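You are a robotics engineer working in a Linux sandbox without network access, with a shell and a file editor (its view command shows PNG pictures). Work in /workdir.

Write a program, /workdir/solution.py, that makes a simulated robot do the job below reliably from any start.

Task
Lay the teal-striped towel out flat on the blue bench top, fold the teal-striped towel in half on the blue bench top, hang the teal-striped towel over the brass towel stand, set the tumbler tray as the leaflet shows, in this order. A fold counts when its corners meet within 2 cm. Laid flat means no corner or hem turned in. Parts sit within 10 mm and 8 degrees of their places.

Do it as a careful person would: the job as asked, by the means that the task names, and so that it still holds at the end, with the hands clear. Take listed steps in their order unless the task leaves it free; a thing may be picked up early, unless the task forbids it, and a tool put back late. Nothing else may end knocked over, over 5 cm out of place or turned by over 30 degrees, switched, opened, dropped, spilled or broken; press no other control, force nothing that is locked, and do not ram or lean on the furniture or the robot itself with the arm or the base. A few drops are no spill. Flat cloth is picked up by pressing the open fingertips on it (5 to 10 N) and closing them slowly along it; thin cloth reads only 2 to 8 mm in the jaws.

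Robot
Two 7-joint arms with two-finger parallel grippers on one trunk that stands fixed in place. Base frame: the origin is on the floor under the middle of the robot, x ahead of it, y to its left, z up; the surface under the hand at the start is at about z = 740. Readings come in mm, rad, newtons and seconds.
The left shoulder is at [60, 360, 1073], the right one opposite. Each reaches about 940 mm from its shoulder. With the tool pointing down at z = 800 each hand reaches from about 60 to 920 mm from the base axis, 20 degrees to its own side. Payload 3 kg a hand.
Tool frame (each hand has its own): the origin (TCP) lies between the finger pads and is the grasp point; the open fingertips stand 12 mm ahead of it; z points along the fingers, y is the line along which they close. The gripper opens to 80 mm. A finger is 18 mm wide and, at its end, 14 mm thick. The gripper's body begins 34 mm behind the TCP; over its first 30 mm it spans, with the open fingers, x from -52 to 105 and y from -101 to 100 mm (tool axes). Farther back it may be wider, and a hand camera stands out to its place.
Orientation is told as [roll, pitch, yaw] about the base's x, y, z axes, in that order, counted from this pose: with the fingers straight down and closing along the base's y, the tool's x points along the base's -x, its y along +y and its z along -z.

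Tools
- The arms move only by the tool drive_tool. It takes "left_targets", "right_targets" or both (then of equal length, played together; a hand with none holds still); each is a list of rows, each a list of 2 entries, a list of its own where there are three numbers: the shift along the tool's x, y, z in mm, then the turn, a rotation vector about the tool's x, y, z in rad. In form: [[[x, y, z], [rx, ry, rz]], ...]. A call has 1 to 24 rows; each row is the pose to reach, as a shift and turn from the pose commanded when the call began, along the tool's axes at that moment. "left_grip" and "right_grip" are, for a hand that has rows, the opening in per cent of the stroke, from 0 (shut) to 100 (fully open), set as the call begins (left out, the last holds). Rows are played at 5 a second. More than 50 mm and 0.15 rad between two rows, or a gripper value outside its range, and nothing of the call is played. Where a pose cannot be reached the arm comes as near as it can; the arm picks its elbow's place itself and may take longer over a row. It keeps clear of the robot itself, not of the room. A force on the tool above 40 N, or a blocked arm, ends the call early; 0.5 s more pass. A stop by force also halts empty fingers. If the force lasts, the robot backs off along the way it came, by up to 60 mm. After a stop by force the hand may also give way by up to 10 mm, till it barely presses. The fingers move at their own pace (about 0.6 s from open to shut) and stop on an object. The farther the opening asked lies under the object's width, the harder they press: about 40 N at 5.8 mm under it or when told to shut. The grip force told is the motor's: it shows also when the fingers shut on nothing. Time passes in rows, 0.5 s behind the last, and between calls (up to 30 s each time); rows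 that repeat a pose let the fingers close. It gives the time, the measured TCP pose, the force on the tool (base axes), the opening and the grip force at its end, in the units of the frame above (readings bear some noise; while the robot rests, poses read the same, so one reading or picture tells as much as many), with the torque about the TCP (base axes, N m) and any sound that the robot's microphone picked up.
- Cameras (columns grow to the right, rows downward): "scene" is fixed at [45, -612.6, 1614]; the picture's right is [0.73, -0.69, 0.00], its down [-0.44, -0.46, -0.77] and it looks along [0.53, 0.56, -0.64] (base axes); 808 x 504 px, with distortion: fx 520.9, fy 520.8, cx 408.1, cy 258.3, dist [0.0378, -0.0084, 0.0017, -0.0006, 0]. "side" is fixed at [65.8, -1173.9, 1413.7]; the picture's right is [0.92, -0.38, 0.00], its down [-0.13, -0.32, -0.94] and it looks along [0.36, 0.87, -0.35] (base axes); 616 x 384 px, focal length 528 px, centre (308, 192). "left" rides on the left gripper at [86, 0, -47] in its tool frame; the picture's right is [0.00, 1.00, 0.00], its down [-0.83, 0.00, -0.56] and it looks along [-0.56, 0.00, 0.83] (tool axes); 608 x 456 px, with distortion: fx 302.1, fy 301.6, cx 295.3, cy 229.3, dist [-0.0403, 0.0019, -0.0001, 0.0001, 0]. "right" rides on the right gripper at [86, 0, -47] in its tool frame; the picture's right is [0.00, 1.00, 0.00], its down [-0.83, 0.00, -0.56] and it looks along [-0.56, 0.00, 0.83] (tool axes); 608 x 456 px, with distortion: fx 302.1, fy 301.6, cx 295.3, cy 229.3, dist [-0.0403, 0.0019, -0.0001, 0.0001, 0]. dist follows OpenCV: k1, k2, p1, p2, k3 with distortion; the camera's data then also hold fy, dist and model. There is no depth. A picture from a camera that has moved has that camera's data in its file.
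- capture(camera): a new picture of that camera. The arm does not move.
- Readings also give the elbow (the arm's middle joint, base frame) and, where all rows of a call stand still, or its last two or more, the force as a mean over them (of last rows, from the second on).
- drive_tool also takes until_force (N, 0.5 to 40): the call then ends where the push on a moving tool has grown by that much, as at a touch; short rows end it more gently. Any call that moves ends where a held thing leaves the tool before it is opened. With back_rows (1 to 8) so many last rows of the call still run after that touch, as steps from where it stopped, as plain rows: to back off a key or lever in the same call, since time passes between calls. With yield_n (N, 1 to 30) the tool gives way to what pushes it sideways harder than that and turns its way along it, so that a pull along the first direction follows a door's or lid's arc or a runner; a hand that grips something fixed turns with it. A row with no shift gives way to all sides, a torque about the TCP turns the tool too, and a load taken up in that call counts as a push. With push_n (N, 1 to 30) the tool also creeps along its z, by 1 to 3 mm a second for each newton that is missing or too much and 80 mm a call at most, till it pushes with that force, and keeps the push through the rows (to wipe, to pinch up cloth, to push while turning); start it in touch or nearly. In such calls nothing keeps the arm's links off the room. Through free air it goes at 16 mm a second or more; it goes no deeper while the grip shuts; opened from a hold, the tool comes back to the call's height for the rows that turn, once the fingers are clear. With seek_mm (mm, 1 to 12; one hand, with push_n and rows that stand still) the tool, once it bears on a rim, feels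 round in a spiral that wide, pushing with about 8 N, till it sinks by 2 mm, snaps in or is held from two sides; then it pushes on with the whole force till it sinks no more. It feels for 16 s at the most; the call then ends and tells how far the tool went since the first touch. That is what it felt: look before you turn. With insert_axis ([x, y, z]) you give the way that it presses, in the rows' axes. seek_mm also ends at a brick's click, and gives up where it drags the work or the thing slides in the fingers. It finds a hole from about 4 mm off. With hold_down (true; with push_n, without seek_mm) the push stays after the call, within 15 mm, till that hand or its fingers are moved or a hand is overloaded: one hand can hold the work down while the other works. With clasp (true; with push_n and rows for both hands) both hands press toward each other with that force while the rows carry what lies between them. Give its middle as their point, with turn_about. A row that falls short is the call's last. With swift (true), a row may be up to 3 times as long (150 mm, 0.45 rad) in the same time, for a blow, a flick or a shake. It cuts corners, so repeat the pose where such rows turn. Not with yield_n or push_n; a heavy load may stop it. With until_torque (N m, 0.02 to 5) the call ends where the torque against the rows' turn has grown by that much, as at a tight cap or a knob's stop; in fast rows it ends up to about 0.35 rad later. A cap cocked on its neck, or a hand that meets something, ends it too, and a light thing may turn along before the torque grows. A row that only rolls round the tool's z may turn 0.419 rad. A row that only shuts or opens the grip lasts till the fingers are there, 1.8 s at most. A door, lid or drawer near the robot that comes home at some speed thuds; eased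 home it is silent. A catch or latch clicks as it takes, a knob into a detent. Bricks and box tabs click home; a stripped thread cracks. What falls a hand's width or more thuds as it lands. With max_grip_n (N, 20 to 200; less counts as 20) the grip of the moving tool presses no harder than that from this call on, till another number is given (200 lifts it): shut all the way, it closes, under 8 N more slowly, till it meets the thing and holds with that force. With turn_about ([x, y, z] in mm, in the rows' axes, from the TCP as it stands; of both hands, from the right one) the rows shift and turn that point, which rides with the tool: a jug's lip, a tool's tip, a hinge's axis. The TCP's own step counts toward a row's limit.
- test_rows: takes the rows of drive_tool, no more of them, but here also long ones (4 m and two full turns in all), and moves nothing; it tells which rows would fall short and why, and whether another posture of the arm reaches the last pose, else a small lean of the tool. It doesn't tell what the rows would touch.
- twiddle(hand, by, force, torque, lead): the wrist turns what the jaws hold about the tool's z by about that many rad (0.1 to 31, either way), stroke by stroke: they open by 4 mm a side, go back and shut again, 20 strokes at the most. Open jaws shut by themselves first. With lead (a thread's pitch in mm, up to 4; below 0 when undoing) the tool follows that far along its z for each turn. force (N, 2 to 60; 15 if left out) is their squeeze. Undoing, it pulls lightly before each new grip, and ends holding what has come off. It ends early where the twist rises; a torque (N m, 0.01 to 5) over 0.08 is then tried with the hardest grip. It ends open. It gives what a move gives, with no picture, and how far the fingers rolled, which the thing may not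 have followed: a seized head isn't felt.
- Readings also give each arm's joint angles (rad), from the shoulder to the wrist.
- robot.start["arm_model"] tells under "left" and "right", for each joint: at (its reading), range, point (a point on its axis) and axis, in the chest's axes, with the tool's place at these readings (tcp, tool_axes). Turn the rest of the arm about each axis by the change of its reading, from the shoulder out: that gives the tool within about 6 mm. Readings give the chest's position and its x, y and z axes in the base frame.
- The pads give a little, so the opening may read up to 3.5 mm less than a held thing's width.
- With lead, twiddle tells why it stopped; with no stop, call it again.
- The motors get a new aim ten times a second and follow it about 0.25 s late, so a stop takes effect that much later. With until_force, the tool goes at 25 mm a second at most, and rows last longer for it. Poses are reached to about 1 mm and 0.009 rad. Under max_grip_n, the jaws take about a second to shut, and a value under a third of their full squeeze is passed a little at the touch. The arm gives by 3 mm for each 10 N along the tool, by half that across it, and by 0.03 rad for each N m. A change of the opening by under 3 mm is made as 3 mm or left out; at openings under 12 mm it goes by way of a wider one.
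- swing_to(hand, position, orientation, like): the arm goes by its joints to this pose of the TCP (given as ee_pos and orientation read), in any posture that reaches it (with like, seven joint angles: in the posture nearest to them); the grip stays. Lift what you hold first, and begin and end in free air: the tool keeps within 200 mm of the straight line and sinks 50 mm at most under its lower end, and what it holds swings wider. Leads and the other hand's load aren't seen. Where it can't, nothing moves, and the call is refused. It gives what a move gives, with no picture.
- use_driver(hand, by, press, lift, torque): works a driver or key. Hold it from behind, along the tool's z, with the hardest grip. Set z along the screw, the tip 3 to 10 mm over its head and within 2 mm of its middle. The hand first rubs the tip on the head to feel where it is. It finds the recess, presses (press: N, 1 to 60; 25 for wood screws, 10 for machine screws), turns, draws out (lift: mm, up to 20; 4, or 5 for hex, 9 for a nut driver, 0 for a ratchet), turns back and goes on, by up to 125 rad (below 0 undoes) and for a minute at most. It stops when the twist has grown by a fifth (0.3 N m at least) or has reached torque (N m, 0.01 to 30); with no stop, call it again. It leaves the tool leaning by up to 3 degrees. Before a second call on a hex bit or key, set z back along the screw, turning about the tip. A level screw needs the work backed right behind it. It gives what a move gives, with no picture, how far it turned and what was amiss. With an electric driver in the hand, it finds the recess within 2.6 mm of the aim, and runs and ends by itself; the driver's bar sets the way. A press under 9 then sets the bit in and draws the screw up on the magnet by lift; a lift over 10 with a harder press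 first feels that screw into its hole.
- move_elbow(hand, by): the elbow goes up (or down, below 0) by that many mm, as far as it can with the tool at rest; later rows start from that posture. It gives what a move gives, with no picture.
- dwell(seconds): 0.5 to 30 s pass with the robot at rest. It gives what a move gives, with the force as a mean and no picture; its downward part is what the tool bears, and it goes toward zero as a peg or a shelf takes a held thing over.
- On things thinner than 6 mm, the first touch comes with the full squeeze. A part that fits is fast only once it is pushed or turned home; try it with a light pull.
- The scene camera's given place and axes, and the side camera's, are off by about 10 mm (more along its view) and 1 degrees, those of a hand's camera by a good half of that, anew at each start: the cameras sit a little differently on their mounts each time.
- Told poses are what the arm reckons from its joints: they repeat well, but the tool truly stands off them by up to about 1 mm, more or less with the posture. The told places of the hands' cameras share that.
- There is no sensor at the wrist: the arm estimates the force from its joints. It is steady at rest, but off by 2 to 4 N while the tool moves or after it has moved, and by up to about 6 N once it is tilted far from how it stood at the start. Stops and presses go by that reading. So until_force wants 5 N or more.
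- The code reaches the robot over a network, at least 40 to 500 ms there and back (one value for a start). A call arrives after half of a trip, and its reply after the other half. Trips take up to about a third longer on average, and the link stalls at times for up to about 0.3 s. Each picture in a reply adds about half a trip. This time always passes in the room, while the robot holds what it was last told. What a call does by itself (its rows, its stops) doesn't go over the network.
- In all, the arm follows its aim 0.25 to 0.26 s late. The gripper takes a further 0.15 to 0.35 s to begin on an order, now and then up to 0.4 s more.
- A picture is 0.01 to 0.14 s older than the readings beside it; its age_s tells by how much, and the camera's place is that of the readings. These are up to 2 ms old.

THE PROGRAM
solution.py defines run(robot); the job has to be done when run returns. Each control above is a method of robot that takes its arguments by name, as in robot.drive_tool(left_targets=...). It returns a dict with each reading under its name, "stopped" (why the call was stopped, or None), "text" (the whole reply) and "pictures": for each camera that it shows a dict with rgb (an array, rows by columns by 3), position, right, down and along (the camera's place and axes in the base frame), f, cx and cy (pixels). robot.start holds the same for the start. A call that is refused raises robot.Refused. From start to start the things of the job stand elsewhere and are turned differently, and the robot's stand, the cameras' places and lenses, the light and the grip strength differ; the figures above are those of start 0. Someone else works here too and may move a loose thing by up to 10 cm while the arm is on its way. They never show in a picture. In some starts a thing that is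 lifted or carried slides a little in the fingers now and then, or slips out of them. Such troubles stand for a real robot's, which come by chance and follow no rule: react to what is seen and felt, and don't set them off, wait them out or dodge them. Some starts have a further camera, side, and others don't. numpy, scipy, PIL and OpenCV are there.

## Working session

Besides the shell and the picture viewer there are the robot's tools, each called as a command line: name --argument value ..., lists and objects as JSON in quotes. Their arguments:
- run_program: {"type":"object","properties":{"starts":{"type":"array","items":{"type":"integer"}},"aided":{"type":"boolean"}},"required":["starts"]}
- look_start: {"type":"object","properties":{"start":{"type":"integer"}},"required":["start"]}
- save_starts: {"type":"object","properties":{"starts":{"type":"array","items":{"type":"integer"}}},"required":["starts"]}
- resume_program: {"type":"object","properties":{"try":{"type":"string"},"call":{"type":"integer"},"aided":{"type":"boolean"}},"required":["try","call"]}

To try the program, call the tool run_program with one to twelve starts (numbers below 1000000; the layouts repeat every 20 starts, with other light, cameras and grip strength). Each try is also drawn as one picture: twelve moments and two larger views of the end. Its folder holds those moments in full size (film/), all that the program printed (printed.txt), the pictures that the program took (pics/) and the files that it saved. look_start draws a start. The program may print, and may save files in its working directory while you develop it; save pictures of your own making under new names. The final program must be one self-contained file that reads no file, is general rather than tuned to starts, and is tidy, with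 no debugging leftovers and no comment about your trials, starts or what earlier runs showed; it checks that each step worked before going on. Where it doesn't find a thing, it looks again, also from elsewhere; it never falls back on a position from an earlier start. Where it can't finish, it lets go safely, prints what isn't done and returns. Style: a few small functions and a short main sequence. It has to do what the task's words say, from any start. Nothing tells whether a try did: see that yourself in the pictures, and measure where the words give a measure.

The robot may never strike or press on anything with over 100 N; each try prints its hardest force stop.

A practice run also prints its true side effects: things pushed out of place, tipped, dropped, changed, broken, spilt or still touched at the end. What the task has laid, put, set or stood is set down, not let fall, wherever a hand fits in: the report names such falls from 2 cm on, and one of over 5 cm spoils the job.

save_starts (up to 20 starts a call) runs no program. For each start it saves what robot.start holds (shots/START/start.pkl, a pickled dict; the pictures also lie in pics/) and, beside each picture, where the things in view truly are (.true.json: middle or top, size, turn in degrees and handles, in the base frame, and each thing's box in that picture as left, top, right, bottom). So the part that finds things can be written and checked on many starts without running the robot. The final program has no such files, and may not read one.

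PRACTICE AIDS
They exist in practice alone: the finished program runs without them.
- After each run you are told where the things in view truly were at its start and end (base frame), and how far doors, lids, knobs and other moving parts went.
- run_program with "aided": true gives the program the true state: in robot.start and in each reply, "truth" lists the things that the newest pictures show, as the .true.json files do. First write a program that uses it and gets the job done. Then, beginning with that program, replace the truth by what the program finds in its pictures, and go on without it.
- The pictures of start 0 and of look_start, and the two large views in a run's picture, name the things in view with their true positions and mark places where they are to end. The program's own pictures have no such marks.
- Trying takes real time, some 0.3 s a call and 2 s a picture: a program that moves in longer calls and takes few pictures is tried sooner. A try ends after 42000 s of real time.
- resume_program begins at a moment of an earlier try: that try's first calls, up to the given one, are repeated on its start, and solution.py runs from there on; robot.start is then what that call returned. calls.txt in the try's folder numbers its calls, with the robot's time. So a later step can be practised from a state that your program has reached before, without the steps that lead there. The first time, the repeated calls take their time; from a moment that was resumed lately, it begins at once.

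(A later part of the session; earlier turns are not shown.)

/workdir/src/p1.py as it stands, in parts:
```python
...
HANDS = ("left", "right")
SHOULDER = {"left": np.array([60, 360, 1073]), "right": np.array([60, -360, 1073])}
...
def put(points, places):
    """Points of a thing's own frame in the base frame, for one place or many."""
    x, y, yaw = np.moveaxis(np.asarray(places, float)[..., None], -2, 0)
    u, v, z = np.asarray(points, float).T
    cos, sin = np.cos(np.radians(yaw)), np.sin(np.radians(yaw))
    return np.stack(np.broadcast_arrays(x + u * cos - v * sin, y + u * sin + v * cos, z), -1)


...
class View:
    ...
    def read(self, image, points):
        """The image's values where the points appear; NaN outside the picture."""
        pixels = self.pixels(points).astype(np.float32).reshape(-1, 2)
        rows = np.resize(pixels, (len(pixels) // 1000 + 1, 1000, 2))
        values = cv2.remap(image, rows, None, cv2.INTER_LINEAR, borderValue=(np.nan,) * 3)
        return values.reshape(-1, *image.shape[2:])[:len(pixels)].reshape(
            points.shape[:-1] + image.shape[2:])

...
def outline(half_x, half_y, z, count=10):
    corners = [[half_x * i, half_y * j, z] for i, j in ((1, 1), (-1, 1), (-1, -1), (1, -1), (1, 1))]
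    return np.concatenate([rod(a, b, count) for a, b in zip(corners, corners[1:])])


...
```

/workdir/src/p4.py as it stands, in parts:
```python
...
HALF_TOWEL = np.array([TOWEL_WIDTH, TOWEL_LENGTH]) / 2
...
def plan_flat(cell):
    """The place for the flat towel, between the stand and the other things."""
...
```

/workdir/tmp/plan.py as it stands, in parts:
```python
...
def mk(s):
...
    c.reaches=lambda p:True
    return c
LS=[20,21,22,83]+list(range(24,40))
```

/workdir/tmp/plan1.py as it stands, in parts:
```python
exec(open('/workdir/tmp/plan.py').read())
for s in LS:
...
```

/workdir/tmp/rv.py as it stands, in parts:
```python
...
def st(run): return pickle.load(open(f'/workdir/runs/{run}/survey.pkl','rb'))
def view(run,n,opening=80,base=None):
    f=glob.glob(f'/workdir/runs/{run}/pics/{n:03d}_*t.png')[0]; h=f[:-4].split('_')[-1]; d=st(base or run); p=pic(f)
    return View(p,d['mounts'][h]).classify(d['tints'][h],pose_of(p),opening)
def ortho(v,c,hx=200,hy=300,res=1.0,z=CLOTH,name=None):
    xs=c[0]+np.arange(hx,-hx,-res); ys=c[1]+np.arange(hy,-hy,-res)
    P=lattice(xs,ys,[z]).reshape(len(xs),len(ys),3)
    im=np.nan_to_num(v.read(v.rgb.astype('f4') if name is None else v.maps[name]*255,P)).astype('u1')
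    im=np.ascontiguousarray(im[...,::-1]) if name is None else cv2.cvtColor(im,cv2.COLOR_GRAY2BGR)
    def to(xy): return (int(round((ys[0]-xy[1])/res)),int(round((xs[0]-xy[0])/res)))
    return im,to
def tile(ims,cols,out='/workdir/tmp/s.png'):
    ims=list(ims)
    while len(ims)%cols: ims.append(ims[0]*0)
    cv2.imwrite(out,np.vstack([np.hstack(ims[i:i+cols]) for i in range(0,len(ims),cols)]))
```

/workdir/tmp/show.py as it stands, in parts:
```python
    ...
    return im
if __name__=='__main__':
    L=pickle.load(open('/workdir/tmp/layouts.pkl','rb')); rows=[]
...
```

```bash
cd /workdir && cat src/p6.py src/dev.py; cat src/t.py
```

```text
# ------------------------------------------------------------ setting the tray

HOVER = BENCH + 180                        # the hand looks at a thing from this height
MAT_REACH, MAT_LEAN = 72, 43               # from the fingers to a held mat's lower edge; its lean
GLASS_GRIP, GLASS_PITCH = 63, 15           # the grip's distance from a glass's mouth; the hand's lean
YAWS = sorted(range(-60, 151, 15), key=lambda yaw: abs(yaw - 30))


def glance(cell, xy, distance, yaw):
    """The right camera's slanted view of a spot, if possible along a yaw."""
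    ways = [[viewpoint(xy, distance + extra, other, 25, 10)]
            for extra in (0, 120) for other in sorted(YAWS, key=lambda other: abs(other - yaw))]
    cell.go("right", ways, 80, "look at the bench", enough=25)
    return cell.look("right")


def find(cell, name, models, span, taken=()):
    """Look for a thing from one side after another, until a look agrees with its noted place or
    with the look before, and note it anew. Gives the number of the model that fits, and the view."""
    spots, earlier = bench_spots(cell), [cell.places[name]] * len(models)
    spots = spots[np.linalg.norm(spots - cell.places[name][:2], axis=1) < span]
    for spot in taken:
        spots = spots[np.linalg.norm(spots - spot, axis=1) > MAT_RADIUS + 10]
    for look, yaw in enumerate(np.roll([30, 105, -45, 75], -cell.setbacks)):
        view = glance(cell, cell.places[name], 180 + span + 30 * look, yaw)
        matches = [search([view], model, spots, range(0, 360, 15))[0] for model in models]
        fits = [fit - np.linalg.norm(place[:2] - other[:2]) / 50 for (place, fit), other in zip(matches, earlier)]
        if max(fits) > 0.48:
            cell.note(name, matches[np.argmax(fits)].place)
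            return np.argmax(fits), view
        earlier = [match.place if match.score > 0.5 else other for match, other in zip(matches, earlier)]
    raise Setback("the %s was not found" % name)


def hover_over(cell, poses, opening, name):
    """Bring the hand over the first of the poses that it can go down to; gives that and the view."""
    ways = [[shifted(pose, dz=HOVER - pose[2]), pose] for pose in poses]
    return cell.go("right", ways, opening, "take the " + name, [name], 10)[-1], cell.look("right")


def pick_up(cell, name, pose, width, rise=50):
    cell.move({"right": [shifted(pose, dz=40)]})
    if cell.move({"right": [pose]}, step=4, until_force=8):
        cell.move({"right": [shifted(cell.pose("right"), dz=1.5)]})
    cell.grip("right", 0, max_grip_n=30)
    if abs(cell.width("right") - width) > 4:
        raise Setback("the fingers missed the " + name)
    cell.load = name
    cell.bodies.pop(name, None)
    cell.move({"right": [shifted(pose, dz=rise)]}, step=20)


def set_down(cell, poses, opening):
    """Carry the load to the first of the poses that has room, and lower it until it touches."""
    name = cell.load
    ways = [[shifted(pose, dz=45), pose] for pose in poses]
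    pose = cell.go("right", ways, opening, "set the %s down" % name, ["tray"], 10)[-1]
    cell.move({"right": [shifted(pose, dz=20)]}, step=15)
    if not cell.move({"right": [shifted(pose, dz=-20)]}, step=4, until_force=5):
        raise Setback("the %s did not touch down" % name)
    cell.note(name, pose[[0, 1, 5]])
    cell.load = None


def open_and_rise(cell, opening):
    cell.grip("right", opening)
    pose = backed_off(cell.pose("right"), 40)
    cell.move({"right": [pose, shifted(pose, dz=40)]}, step=20)


def ring_spot(cell, side):
    """The middle of the tray's left (1) or right (-1) ring."""
    tray = cell.places["tray"]
    return tray[:2] + side * RING_OFFSET * unit(wrap(tray[2], 90, 180))


def take_racked_mat(cell):
    """Take a mat out of the rack by its faces."""
    height = MAT_CENTRE + MAT_REACH - MAT_RADIUS
    for slot in SLOTS:
        place = np.array([*put([[0, slot, 0]], cell.places["rack"])[0, :2], cell.places["rack"][2]])
        poses = [hand_pose(place, height, wrap(place[2], middle, 180)) for middle in (20, 130)]
        pose, view = hover_over(cell, poses, 24, "rack")
        place, fit = locate([view], rim_model(), pose[[0, 1, 5]], 12, 8)
        if fit > 0.5:
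            return pick_up(cell, "mat", hand_pose(place, height, place[2]), 5, HOVER - height)
    find(cell, "rack", [rack_model(SLOTS), rack_model(SLOTS[:1])], 150)
    raise Setback("the rack has been moved")


def lay_mat(cell, spot):
    """Stand the mat's edge in a ring, leaning, and let it sink flat on the opening fingers."""
    edges = [hand_pose(spot + MAT_RADIUS * unit(yaw + 90 * lean), TRAY_FLOOR + 2, yaw, 0, lean * MAT_LEAN)
             for yaw in YAWS for lean in (1, -1)]
    set_down(cell, [backed_off(edge, MAT_REACH) for edge in edges], 76)
    cell.move({"right": [shifted(cell.pose("right"), dz=1.5)]}, 40, hold=3)
    cell.grip("right", 76)
    cell.move({"right": [backed_off(cell.pose("right"), 24)]}, step=6)
    cell.move({"right": [shifted(cell.pose("right"), dz=60)]})


def move_fallen_mat(cell, spot, taken):
    """Take a mat that lies flat by its rim, and put it in a ring."""
    try:
        find(cell, "mat", [mat_model(BENCH + 6), mat_model(MAT_TOP + 3)], 250, taken)
    except Setback:
        del cell.bodies["mat"]
        raise
    middle = cell.places["mat"][:2]
    try:
        pose, view = hover_over(cell, [hand_pose(middle, BENCH + 11, yaw) for yaw in YAWS], 80, "mat")
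    except OutOfReach:
        others = cell.obstacles(["mat"])[:, :2]
        outward = sorted(map(unit, range(0, 360, 20)),
                         key=lambda way: -np.linalg.norm(others - middle - 50 * way, axis=1).min())
        return slide(cell, "right", [(middle + 24 * way, 60 * way) for way in outward[:6]], 0, BENCH + 8)
    pose[:2] = max((locate([view], mat_model(z), cell.places["mat"], 15) for z in (BENCH + 6, MAT_TOP + 3)),
                   key=lambda match: match.score).place[:2]
    pick_up(cell, "mat", pose, 2 * MAT_RADIUS - 1)
    set_down(cell, [hand_pose(spot, MAT_TOP + 9, yaw) for yaw in YAWS], 80)
    open_and_rise(cell, 80)


def mat_step(cell, side, filled):
    """Tells whether a ring has its mat; if not, does the next thing toward that."""
    view = find(cell, "tray", [tray_model()], 120)[1]
    spot = ring_spot(cell, side)
    place, fit = locate([view], mat_model(MAT_TOP), np.array([*spot, 0]), 24)
    if fit > 0.45:
        cell.bodies.pop("mat", None)
        if np.linalg.norm(spot - place[:2]) < 4.5:
            return True
        slide(cell, "right", [(place[:2], spot - place[:2])], 0, MAT_TOP + 2)
    elif "mat" in cell.bodies:
        move_fallen_mat(cell, spot, [ring_spot(cell, other) for other in filled])
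    else:
        take_racked_mat(cell)
        lay_mat(cell, spot)
    return False


def stand_up(cell, colour):
    """Pick up a glass that lies on its side and stand it mouth down on a free spot."""
    place = cell.places[colour]
    spot = put([[GLASS_HEIGHT / 2 - GLASS_GRIP, 0, 0]], place)[0]
    poses = [hand_pose(spot, BENCH + glass_radius(GLASS_GRIP), wrap(place[2] + turn, MID_YAW["right"]), pitch)
             for turn, pitch in ((180, 52), (0, -24))]
    pose = hover_over(cell, poses, 80, colour)[0]
    pick_up(cell, colour, pose, 50, 150)
    pitch = pose[4] - np.sign(pose[4]) * 94
    free = lattice(cell.front + np.array([220, 140]), cell.places["tray"][1] + np.array([260, 340, 180]), YAWS[::2])
    set_down(cell, [hand_pose(place, BENCH + GLASS_GRIP, place[2], pitch) for place in free], 80)
    open_and_rise(cell, 80)


def glass_step(cell, colour, side):
    """Tells whether a glass stands on its mat; if not, does the next thing toward that."""
    find(cell, "tray", [tray_model()], 120)
    spot, floors = ring_spot(cell, side), (BENCH, MAT_TOP)
    best = find(cell, colour, [standing_model(colour, z) for z in floors] + [lying_model(colour)], 160)[0]
    if best == 2:
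        return stand_up(cell, colour)
    if np.linalg.norm(cell.places[colour][:2] - spot) < 45:
        best = 1
    poses = [hand_pose(cell.places[colour], floors[best] + GLASS_GRIP, yaw, GLASS_PITCH) for yaw in YAWS]
    pose, view = hover_over(cell, poses, 80, colour)
    place, fit = locate([view], standing_model(colour, floors[best]), pose[[0, 1, 5]], 15, 16)
    if fit < 0.55:
        raise Setback("the %s glass has been moved" % colour)
    if np.linalg.norm(place[:2] - spot) < 6:
        return True
    pick_up(cell, colour, hand_pose(place, pose[2], pose[5], GLASS_PITCH), 50)
    set_down(cell, [hand_pose(spot, MAT_TOP + GLASS_GRIP, yaw, GLASS_PITCH) for yaw in YAWS], 72)
    open_and_rise(cell, 72)
    return False


def put_back(cell):
    """After a setback: set down what the right hand still holds, or note where it fell."""
    pose = cell.pose("right")
    if cell.load:
        if cell.width("right") > 2:
            with suppress(Setback):
                cell.move({"right": [shifted(pose, dz=BENCH - pose[2])]}, step=5, until_force=6)
        cell.note(cell.load, pose[[0, 1, 5]])
        cell.load = None
    if cell.pose("right")[2] < HOVER - 40:
        with suppress(Setback):
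            open_and_rise(cell, min(cell.width("right") + 22, 80))


def persist(cell, step, *args):
    """Repeat a step until it tells that its work is done."""
    reason = "it kept coming out wrong"
    for _ in range(9):
        try:
            if step(cell, *args):
                return
        except Setback as setback:
            reason, cell.setbacks = setback, cell.setbacks + 1
            put_back(cell)
    raise Setback(reason)


def set_tray(cell):
    """A mat in each ring, the green glass on the left one and the brown glass on the right."""
    persist(cell, mat_step, -1, [])
    persist(cell, mat_step, 1, [-1])
    cell.bodies["rack"] = put(rack_shape(()), cell.places["rack"])
    for colour, side in (("green", 1), ("brown", -1), ("green", 1)):
        persist(cell, glass_step, colour, side)


# ---- dev
import time, pickle, traceback
np.set_printoptions(precision=0, suppress=True, linewidth=200)
LOG = open('log.txt', 'w')
def say(cell, *a):
    print('[%5.1f]' % cell.state['time_s'], *a, file=LOG, flush=True)
def tell(cell, *a):
    say(cell, *a); print('[%5.1f]' % cell.state['time_s'], *a)
def truth(cell, rep):
    for t in rep.get('truth') or []:
        if 'own_corners' in t: say(cell, 'TRUTH', t['own_corners'], t['lies_open'], t['top_z'])
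def snap(cell, *cams):
    for c in cams:
        if c == 'side' and 'side' not in cell.cams: c = 'scene'
        truth(cell, cell.robot.capture(camera=c))
def traced(name, before=(), after=(), show=True):
    f = globals()[name]
    def g(cell, *a, **k):
        snap(cell, *before); t = time.process_time()
        r = f(cell, *a, **k)
        if show: say(cell, name, *[x for x in a if isinstance(x, str)], '' if r is None or isinstance(r, (View, dict)) else r, 'L', cell.pose('left'), cell.width('left'), 'R', cell.pose('right'), cell.width('right'), 'cpu %.1f' % (time.process_time() - t))
        snap(cell, *[a[0] if c == 'hand' else c for c in after])
        return r
    globals()[name] = g
_locate = locate
def locate(views, model, guess, span, turn=0):
    m = _locate(views, model, guess, span, turn); print('    locate', model.material, np.array(guess), span, '->', np.array2string(m.place, precision=1), '%.2f' % m.score, file=LOG, flush=True); return m
def dump(cell, tag, **extra):
    pickle.dump(dict(mounts=cell.mounts, tints=cell.tints, places=cell.places, bodies=cell.bodies, front=cell.front, shapes=cell.shapes, **extra), open(tag + '.pkl', 'wb'))
    say(cell, 'CHECKPOINT', tag)
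class Spy:
    def __init__(self, robot): self._r = robot; self.start = robot.start; self.Refused = robot.Refused
    def __getattr__(self, n):
        f = getattr(self._r, n)
        def g(**k):
            r = f(**k)
            if n == 'test_rows' and 'short' in r['text']: print('    no reach:', r['text'][:260].replace('\n', ' '), file=LOG, flush=True)
            if n == 'drive_tool' and (r['stopped'] or 'sound' in r['text'].lower() or 'heard' in r['text'].lower()): print('    [%.1f] stop/sound:' % r['time_s'], r['stopped'], [l for l in r['text'].split('\n') if 'sound' in l.lower() or 'heard' in l.lower()], file=LOG, flush=True)
            return r
        return g
def make_cell(robot):
    cell = Cell(Spy(robot)); cell.cams = list(robot.start.get('pictures', {}))
    return cell
def failed(cell, e):
    tb = [f.name for f in traceback.extract_tb(e.__traceback__) if f.name != 'g']
    tell(cell, 'SETBACK', str(e)[:120], '>'.join(tb[1:])); say(cell, traceback.format_exc()); snap(cell, 'side', 'left', 'right')
_search = search
def search(views, model, spots, yaws=(0,), count=1):
    m = _search(views, model, spots, yaws, count)
    if len(yaws) == 24: print('    search', model.material, '->', np.array2string(m[0].place, precision=1), '%.2f' % m[0].score, file=LOG, flush=True)
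    return m
def restore(robot, f):
    cell = make_cell(robot); d = pickle.load(open(f, 'rb'))
    for k in 'mounts tints places bodies front shapes'.split():
        if k in d: setattr(cell, k, d[k])
    cell.shapes.setdefault('mat', ring(MAT_RADIUS, BENCH + 6)); cell.cams = ['side']
    return cell, d
for n in 'survey pick_up set_down slide mat_step glass_step stand_up move_fallen_mat'.split(): traced(n)
_put_back = put_back
def put_back(cell):
    import sys; e = sys.exc_info()[1]; tell(cell, 'setback:', str(e)[:70], '>'.join(f.name for f in traceback.extract_tb(e.__traceback__) if f.name not in ('g', 'persist'))); snap(cell, 'side'); _put_back(cell)
_set_down = set_down; DROPPED = set()
def set_down(cell, poses, opening):
    if cell.load in ('mat', 'brown') and cell.load not in DROPPED:
        DROPPED.add(cell.load); rng = np.random.default_rng(int(cell.state['time_s'] * 100))
        p = cell.pose('right'); f = rng.uniform(0.1, 0.9); q = p + f * (poses[0] - p); q[2] = 925 if cell.load == 'mat' else 870
        if cell.load == 'brown':
            q[:2] = p[:2] + 0.3 * f * (poses[0] - p)[:2]; q[4] = rng.choice([-25, 50]); q[3] = rng.choice([-25, 0, 25])
        try: cell.move({'right': [shifted(p, dz=925 - p[2]), shifted(q, dz=925 - q[2]), q]})
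        except Setback: pass
        cell.grip('right', 80); cell.move({'right': [shifted(cell.pose('right'), dz=60)]}); cell.grip('right', 0)
        raise Setback('test drop at %s' % q)
    return _set_down(cell, poses, opening)
def run(robot):
    cell = make_cell(robot)
    try:
        survey(cell); dump(cell, 'survey')
        cell.bodies['heap'] = put(np.r_[ring(60, 790), ring(130, 760)], [cell.front + 180, cell.places['stand'][1] - 290, 0])
        cell.park('left')
        set_tray(cell); cell.park('right'); tell(cell, 'DONE')
    except Exception as e:
        failed(cell, e)
```

```bash
cd /workdir && ls; ls runs | tail -50; cat tmp/plan.py; cat tmp/rv.py; cat lg.sh; ls tmp | head -100
```

```text
base.py
lg.sh
lib0.py
make.sh
montage.py
pics
runs
sheet.py
shots
solution.py
src
start0
t1.py
tmp
015_start3
016_start3
017_start3
018_start3
019_start0
019_start10
019_start3
019_start9
020_start1
020_start10
020_start11
020_start12
020_start15
020_start16
020_start17
020_start3
020_start5
020_start6
020_start7
020_start9
021_start100
021_start101
021_start102
021_start103
021_start105
021_start106
021_start110
021_start111
022_start100
022_start101
022_start105
022_start106
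022_start109
022_start110
022_start111
022_start119
023_start102
023_start104
023_start107
023_start108
023_start109
023_start112
023_start114
023_start117
024_start102
024_start104
024_start107
024_start108
024_start109
024_start114
import pickle,time,glob
exec(''.join(open(f).read() for f in sorted(glob.glob('/workdir/src/p[1-9].py'))))
np.set_printoptions(precision=0,suppress=True,linewidth=200)
L=pickle.load(open('/workdir/tmp/layouts.pkl','rb'))
class R: start={}
def mk(s):
    c=Cell(R); d=L[s]; c.front=d['front']; c.shapes['leaflet']=leaflet_shape(d['leaf'][1]); c.note('leaflet',d['leaf'][0])
    for n,t in THINGS.items(): c.note(n,d[n])
    c.reaches=lambda p:True
    return c
LS=[20,21,22,83]+list(range(24,40))
# offline views of run pictures
import pickle,time,glob,json,sys
exec(''.join(open(f).read() for f in sorted(glob.glob('/workdir/src/p[1-9].py'))))
np.set_printoptions(precision=1,suppress=True,linewidth=200)
sys.path.insert(0,'/workdir'); from lib0 import pic
NOM=np.array([[0,1,0],[-0.829,0,-0.559],[-0.559,0,0.829]]).T
def pose_of(p):
    R=np.column_stack([p[k] for k in('right','down','along')])@NOM.T
    return np.r_[p['position']-R@CAMERA,Rotation.from_matrix(R@np.diag([-1,1,-1])).as_euler('xyz',degrees=True)]
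def st(run): return pickle.load(open(f'/workdir/runs/{run}/survey.pkl','rb'))
def view(run,n,opening=80,base=None):
    f=glob.glob(f'/workdir/runs/{run}/pics/{n:03d}_*t.png')[0]; h=f[:-4].split('_')[-1]; d=st(base or run); p=pic(f)
    return View(p,d['mounts'][h]).classify(d['tints'][h],pose_of(p),opening)
def ortho(v,c,hx=200,hy=300,res=1.0,z=CLOTH,name=None):
    xs=c[0]+np.arange(hx,-hx,-res); ys=c[1]+np.arange(hy,-hy,-res)
    P=lattice(xs,ys,[z]).reshape(len(xs),len(ys),3)
    im=np.nan_to_num(v.read(v.rgb.astype('f4') if name is None else v.maps[name]*255,P)).astype('u1')
    im=np.ascontiguousarray(im[...,::-1]) if name is None else cv2.cvtColor(im,cv2.COLOR_GRAY2BGR)
    def to(xy): return (int(round((ys[0]-xy[1])/res)),int(round((xs[0]-xy[0])/res)))
    return im,to
def tile(ims,cols,out='/workdir/tmp/s.png'):
    ims=list(ims)
    while len(ims)%cols: ims.append(ims[0]*0)
    cv2.imwrite(out,np.vstack([np.hstack(ims[i:i+cols]) for i in range(0,len(ims),cols)]))
#!/bin/bash
# lg.sh run  -> condensed log
cut -c1-${2:-210} /workdir/runs/$1/log.txt | sed 's/cpu 0\.[0-9]//; s/  */ /g; s/; the commanded pose.*\[/ [/; s/(1 is at the shoulder)//' | grep -v '^ File\|^ [a-z_.]*(\|^ r = \|^ return\|\^\^\|~~~\|^ raise\|^$\|as much as was asked'
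a.png
a.py
b.png
ba.py
cal20.pkl
cal21.pkl
cal22.pkl
cal24.pkl
cal25.pkl
cal26.pkl
cal27.pkl
cal28.pkl
cal29.pkl
cal30.pkl
cal31.pkl
cal32.pkl
cal33.pkl
cal34.pkl
cal35.pkl
cal36.pkl
cal37.pkl
cal38.pkl
cal39.pkl
cal43.pkl
cal63.pkl
cal83.pkl
col.py
col2.py
corn.py
dims.py
fing.py
fs.pkl
layouts.pkl
m0.png
m1.png
m2.png
m3.png
m4.png
o.png
off.py
ov.py
plan.py
plan1.py
rv.py
s.png
show.py
```

View /workdir/start0/pics/000_scene.png

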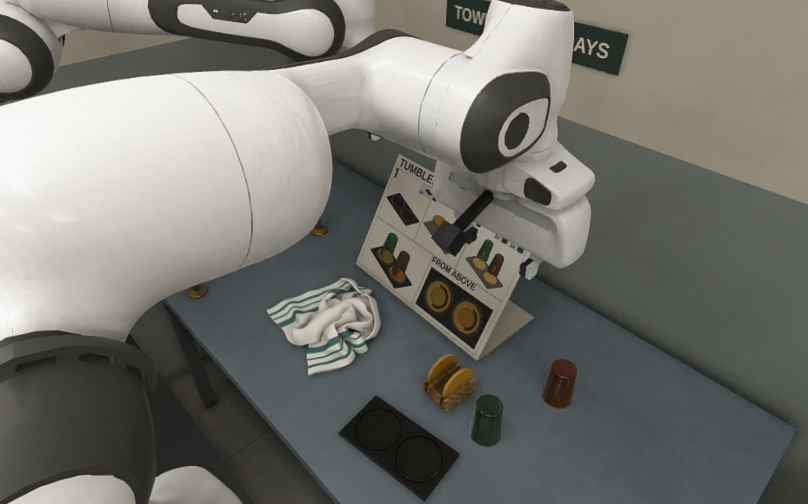

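```bash
cd /workdir && ls runs/020_start3 runs/020_start3/film; cat runs/020_start3/printed.txt | cut -c1-200 | head -70; cat > tmp/lay.py <<'E'
exec(open('/workdir/tmp/plan.py').read())
ims=[]
def draw(c,extra=(),title=''):
    im=np.full((260,420,3),255,'u1')
    to=lambda p:(int(210-(p[1]+80)/3.2),int(260-(p[0]-130)/3.3))
    cv2.line(im,to([c.front,700]),to([c.front,-800]),(200,150,100),1)
    for n,b in c.bodies.items():
        for p in b: cv2.circle(im,to(p),1,{'green':(0,160,0),'brown':(0,60,140),'tray':(0,0,0),'rack':(0,160,255),'stand':(0,200,200)}.get(n,(150,150,150)),-1)
    for h in HANDS:
        cv2.circle(im,to(SHOULDER[h]),int(285/3.25),(200,200,255),1);cv2.circle(im,to(SHOULDER[h]),int(800/3.25),(200,200,255),1)
    for pts,col in extra: cv2.polylines(im,[np.array([to(p) for p in pts])],True,col,1)
    cv2.putText(im,title,(3,14),0,0.45,(0,0,0)); cv2.rectangle(im,(0,0),(419,259),(0,0,0)); return im
if __name__=='__main__':
  for s in LS:
    c=mk(s)
    try: p=plan_flat(c); ex=[(put(outline(*HALF_TOWEL,0,2),p),(255,0,0))]
    except Setback: p=None; ex=[]
    ims.append(draw(c,ex,'L%d f%d ys%d %s'%(s%20,c.front,c.places['stand'][1],p)))
  cv2.imwrite('/workdir/tmp/s.png',np.vstack([np.hstack(ims[i:i+4]) for i in range(0,20,4)]))
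E
python3 tmp/lay.py
```

```text
runs/020_start3:
calls.txt
film
film.png
pics
printed.txt
solution.py
survey.pkl

runs/020_start3/film:
00_0s.png
01_0s.png
02_6s.png
03_6s.png
04_11s.png
05_11s.png
06_17s.png
07_17s.png
08_22s.png
09_22s.png
10_22s.png
11_22s.png
[ 11.0] survey  L [ 535.7  187.2 1096.7    0.     2.   -60. ] 80.2 R [ 535.7 -347.2 1096.5    0.2    1.9   60.3] 80.2 cpu 4.5
[ 11.0] CHECKPOINT survey
[ 18.2] SETBACK there is no room to move the arm
Traceback (most recent call last):
  File "solution.py", line 574, in overview
    cell.travel("left", viewpoint(xy, distance, yaw), 80)
    ~~~~~~~~~~~^^^^^^^^^^^^^^^^^^^^^^^^^^^^^^^^^^^^^^^^^^
  File "solution.py", line 481, in travel
    route = choose(routes, lambda route: self.clearance(hand, between([start, *route], 25), 80),
  File "solution.py", line 501, in choose
    raise Setback("there is no room to " + what)
<run_path>.Setback: there is no room to move the arm
[ 18.2] TRUTH [[484.0, 23.0, 743.0], [598.0, 62.0, 743.0], [721.0, 75.0, 762.0], [536.0, 245.0, 744.0]] 0.33 800.0
[ 18.2] TRUTH [[484.0, 23.0, 743.0], [598.0, 62.0, 743.0], [721.0, 75.0, 762.0], [536.0, 245.0, 744.0]] 0.33 800.0
[ 18.2] TRUTH [[484.0, 23.0, 743.0], [598.0, 62.0, 743.0], [721.0, 75.0, 762.0], [536.0, 245.0, 744.0]] 0.33 800.0
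```

View /workdir/tmp/s.png

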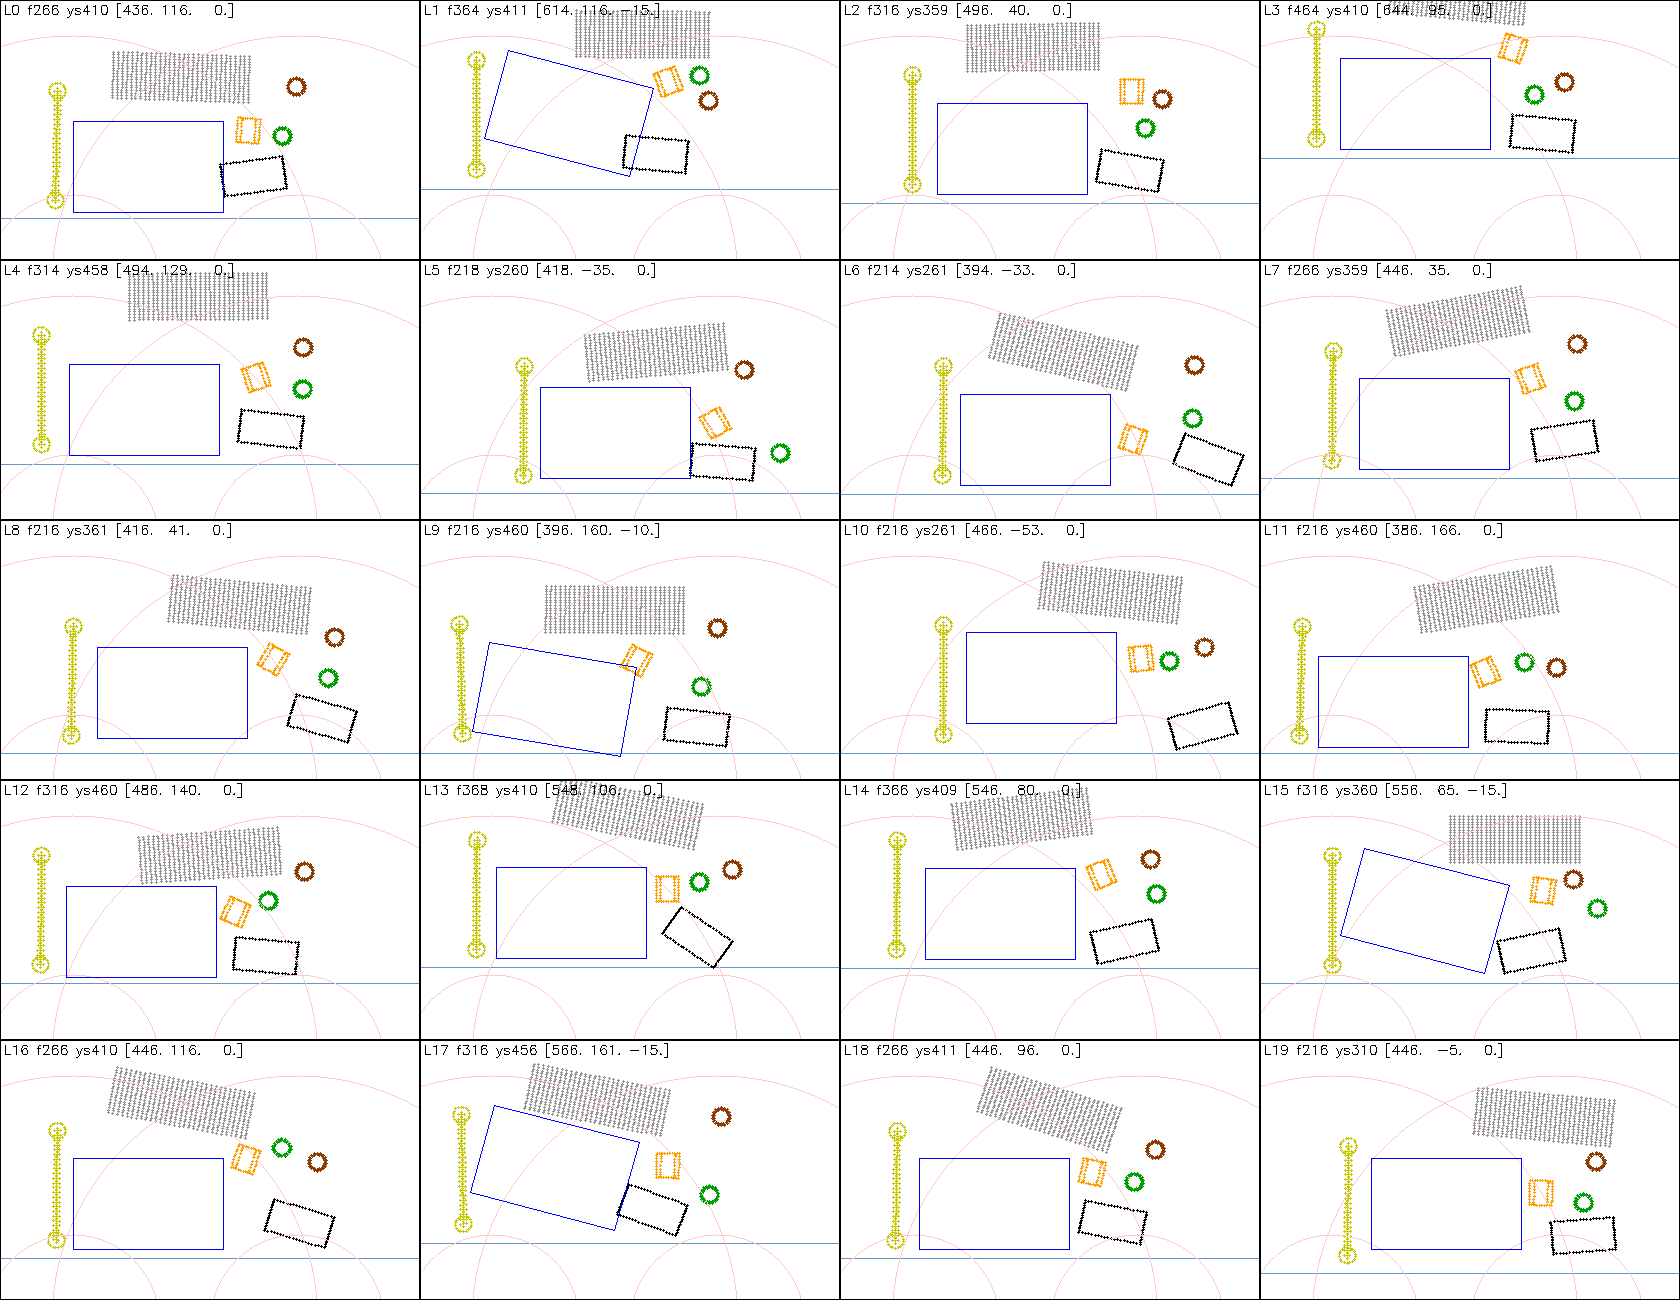

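```bash
cd /workdir && for s in 1 5 6 7 9 10 11 12 15 16 17; do echo $s: $(ls runs/020_start$s/pics | grep png | tr '\n' ' ' | sed 's/\.png//g' | cut -c1-400); done; cat runs/020_start7/printed.txt | cut -c1-180 | head -50
```

```text
1: 000_left 000_right 000_scene 000_side 001_left 002_right 004_left 005_right 008_left 009_right 011_left 012_right 019_left 026_left 031_left 036_right 040_right 045_right 059_left 073_left 078_left 089_side 090_left 091_right
5: 000_left 000_right 000_scene 000_side 001_left 002_right 004_left 005_right 008_left 009_right 011_left 012_right 018_left 024_left 029_left 034_right 038_right 043_right 052_side 053_left 054_right
6: 000_left 000_right 000_scene 000_side 001_left 002_right 004_left 005_right 008_left 009_right 011_left 012_right 019_left 024_left 029_left 034_right 038_right 043_right 052_side 053_left 054_right
7: 000_left 000_right 000_scene 000_side 001_left 002_right 004_left 005_right 007_left 008_right 011_left 012_right 018_left 024_left 029_left 033_right 038_right 042_right 056_left 070_left 077_right 082_right 085_left 090_left 104_left 105_side 246_side 247_left 248_right
9: 000_left 000_right 000_scene 000_side 001_left 002_right 004_left 005_right 007_left 008_right 011_left 012_right 018_left 024_left 029_left 034_right 038_right 043_right 057_left 072_left 079_right 084_right 087_left 092_left 094_side 095_left 096_right
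10: 000_left 000_right 000_scene 000_side 001_left 002_right 004_left 005_right 008_left 009_right 011_left 012_right 019_left 025_left 030_left 035_right 040_right 045_right 059_left 060_side 144_left 232_left 240_right 244_right 249_left 253_left 261_left 262_right 271_left 272_side 273_left
11: 000_left 000_right 000_scene 000_side 001_left 002_right 004_left 005_right 007_left 008_right 011_left 012_right 018_left 024_left 032_left 037_left 041_right 046_side 047_left 048_right
12: 000_left 000_right 000_scene 000_side 001_left 002_right 004_left 005_right 007_left 008_right 011_left 012_right 018_left 024_left 028_left 033_right 037_right 042_right 056_left 071_left 078_right 083_right 086_left 091_left 093_side 094_left 095_right
15: 000_left 000_right 000_scene 000_side 001_left 002_right 004_left 005_right 008_left 009_right 011_left 013_right 019_left 026_left 031_left 036_right 040_right 049_right 054_right 069_left 078_right 083_right 087_left 092_left 106_left 120_left 127_right 131_right 135_left 139_left 153_left 160_right 165_right 166_side 167_left 168_right
16: 000_left 000_right 000_scene 000_side 001_left 002_right 004_left 005_right 008_left 009_right 011_left 012_right 018_left 024_left 029_left 034_right 039_right 043_right 058_left 066_right 071_right 075_left 080_left 094_left 102_right 107_right 110_left 115_left 128_left 136_right 141_right 145_left 149_left 162_left 170_right 174_right 177_left 182_left 194_left 202_right 206_right 209_left 214
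17: 000_left 000_right 000_scene 000_side 001_left 002_right 004_left 005_right 007_left 008_right 011_left 012_right 018_left 024_left 030_left 035_right 039_right 044_right 058_left 073_left 080_right 085_right 088_left 097_left 102_left 104_side 105_left 106_right
[  8.6] survey  L [ 534.5  186.6 1097.1    0.1    1.9  -60. ] 79.9 R [ 534.8 -347.3 1096.5    0.1    2.2   60.1] 79.9 cpu 4.4
[  8.6] CHECKPOINT survey
    locate teal [444.  130.5 -90. ] -> [ 464.1  140.5 -125.8] 0.75
    locate teal [444.  -69.5  90. ] -> [398.2 -46.3  67.9] 0.77
    locate teal [444.  130.5 -90. ] -> [535.8  80.3 -92. ] 0.47
    locate teal [444.  -69.5  90. ] -> [381.1 -38.6  61.4] 0.37
flat [0.75, 0.77, 0.47, 0.37] [148. 189. 154. 186.] [445.  34. -36.]
[ 18.6] plan_flat [444.   35.5   0. ] L [ 455.4   30.5 1125.4    0.1   29.3   -0.1] 79.9 R [ 420.8 -377.4 1119.9    0.     0.2   32.2] 79.9 cpu 0.2
    locate teal [ 464.1  140.5 -125.8] -> [ 464.6  139.  -123.5] 0.84
[ 33.1] pinch left  L [ 466.2  139.1  756.1    0.2   -0.1 -123.3] 7.9 R [ 420.5 -377.4 1120.1    0.     0.2   32.2] 79.9 cpu 0.1
    locate teal [398.2 -46.3  67.9] -> [398.8 -43.8  71.1] 0.76
    locate teal [398.8 -43.8  71.1] -> [398.9 -43.8  70.9] 0.78
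[ 43.8] pinch right  L [462.1 210.3 827.9   0.    0.4 -90.1] 2.9 R [399.9 -44.  760.7  -0.3  -0.5  70.8] 4.7 cpu 0.1
[ 48.5] carry False L [ 544.5  232.3 1120.    -0.1   -0.1  -89.6] 2.9 R [ 545.  -157.8 1117.1    0.3    0.    90. ] 4.3 cpu 0.0
[ 50.4] carry False L [ 544.1  254.7 1119.7   -0.2   -0.3  -90.3] 2.9 R [ 543.4 -184.2 1121.     0.3    0.    90. ] 4.3 cpu 0.0
[ 52.8] carry False L [ 629.6  253.5 1030.8   20.    25.3  -90. ] 2.9 R [ 628.5 -182.1 1029.2  -20.     0.1   90.1] 4.3 cpu 0.0
[ 57.7] carry False L [341.6 252.7 771.5   0.4  25.3 -89.7] 2.9 R [ 344.1 -183.2  772.5   -0.5    0.2   90.2] 4.3 cpu 0.0
[ 60.3] release  L [319.3 226.7 826.4  -0.4  25.3 -90.1] 43.9 R [ 318.7 -182.6  831.5    0.    -0.1   89.8] 44.3 cpu 0.0
    locate teal [444.  135.5 -90. ] -> [297.6 194.8 -88.6] 0.78
    locate teal [444.  -64.5  90. ] -> [ 326.7 -179.9  104.5] 0.59
    locate teal [444.  135.5 -90. ] -> [555.3 203.5 -89.8] 0.84
    locate teal [444.  -64.5  90. ] -> [ 491.5 -222.5   84.8] 0.77
flat [0.78, 0.59, 0.84, 0.77] [30. 60. 10. 47.] [418.  -1.  -2.]
[ 66.2] plan_flat [444.   35.5   0. ] L [ 456.4   35.9 1125.7    0.1   29.4    0.4] 79.9 R [ 421.4 -375.9 1120.4    0.     0.3   32.8] 44.3 cpu 0.2
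[ 66.2] plan_pair [-0. 20.  0. 20.] L [ 456.4   35.9 1125.7    0.1   29.4    0.4] 79.9 R [ 421.4 -375.9 1120.4    0.     0.3   32.8] 44.3 cpu 0.0
[ 75.8] slide  L [394.4  42.4 854.1  -0.1   0.1 -90.1] 69.8 R [ 421.5 -375.8 1120.4    0.1    0.3   32.8] 44.3 cpu 0.0
    locate teal [555.3 235.5 -89.8] -> [555.7 206.  -91.1] 0.85
    locate teal [ 491.5 -190.5   84.8] -> [ 500.2 -212.1   86.9] 0.80
[ 79.7] plan_pair [-0.  0.  0. 20.] L [ 460.7   33.9 1075.3   -0.2   29.1    0. ] 79.9 R [ 421.4 -376.  1120.5    0.     0.3   32.8] 44.3 cpu 0.0
    locate teal [ 500.2 -212.1   86.9] -> [ 498.  -209.9   83.3] 0.98
[ 93.6] pinch right  L [ 494.1  366.4 1071.     0.1    0.4  -89.7] 79.9 R [ 499.1 -205.2  757.8    0.    20.    83.7] 4.3 cpu 0.1
    locate teal [555.7 206.  -91.1] -> [553.9 202.4 -91.1] 0.93
[102.9] pinch left  L [554.1 203.  755.9   0.1   0.  -91.5] 4.0 R [ 499.1 -205.2  757.8    0.    20.    83.6] 4.3 cpu 0.1
[106.5] carry False L [ 543.9  229.7 1117.7    0.1    0.2  -90. ] 4.0 R [ 542.6 -159.2 1116.5    0.1    0.3   89.8] 4.0 cpu 0.0
[108.3] carry False L [ 544.3  255.6 1120.1    0.1    0.1  -90. ] 4.0 R [ 544.  -185.4 1119.9   -0.2   -0.2   89.9] 4.0 cpu 0.0
[110.7] carry False L [ 628.5  252.9 1029.5   19.7   24.8  -90.1] 3.6 R [ 628.9 -182.4 1029.5  -20.1    0.    90.3] 4.0 cpu 0.0
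[115.5] carry False L [341.  255.5 773.5   0.5  25.3 -89.9] 3.6 R [ 341.5 -181.9  773.9   -0.1   -0.3   89.8] 4.0 cpu 0.0
[118.8] release  L [318.7 228.1 826.5  -0.2  25.4 -90.3] 43.6 R [ 318.8 -183.3  832.     0.    -0.2   90.4] 43.9 cpu 0.0
    locate teal [444.  135.5 -90. ] -> [345.8 268.  -81.7] 0.80
    locate teal [444.  -64.5  90. ] -> [ 349.2 -175.5   87.6] 0.86
    locate teal [444.  135.5 -90. ] -> [566.5 260.7 -84. ] 0.83
    locate teal [444.  -64.5  90. ] -> [ 573.6 -175.3   87.5] 0.82
flat [0.8, 0.86, 0.83, 0.82] [20. 18. 20. 18.] [459.  44.   1.]
[125.0] CHECKPOINT flat
[125.0] SETBACK there is no room to take the towel
Traceback (most recent call last):
  File "solution.py", line 953, in g
    r = f(cell, *a, **k)
  File "solution.py", line 687, in plan_pair
    return choose(options, room, lambda option: cell.reaches(paths(option)), "take the towel")
```

```bash
cd /workdir && cat > tmp/a.py <<'E'
exec(open('/workdir/tmp/rv.py').read())
ims=[]
for s,n in ((1,36),(5,34),(6,34),(7,33),(9,34),(10,35),(11,41),(12,33),(15,36),(16,34),(17,35)):
    r='020_start%d'%s; v=view(r,n); d=st(r)
    c=np.array([d['front']+170,d['places']['stand'][1]-380])
    im,to=ortho(v,c,150,160,0.75)
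    cv2.putText(im,str(s),(5,20),0,0.7,(0,0,255),2)
    ims.append(im)
tile(ims,4)
E
python3 tmp/a.py
```

```text
(no output)
```

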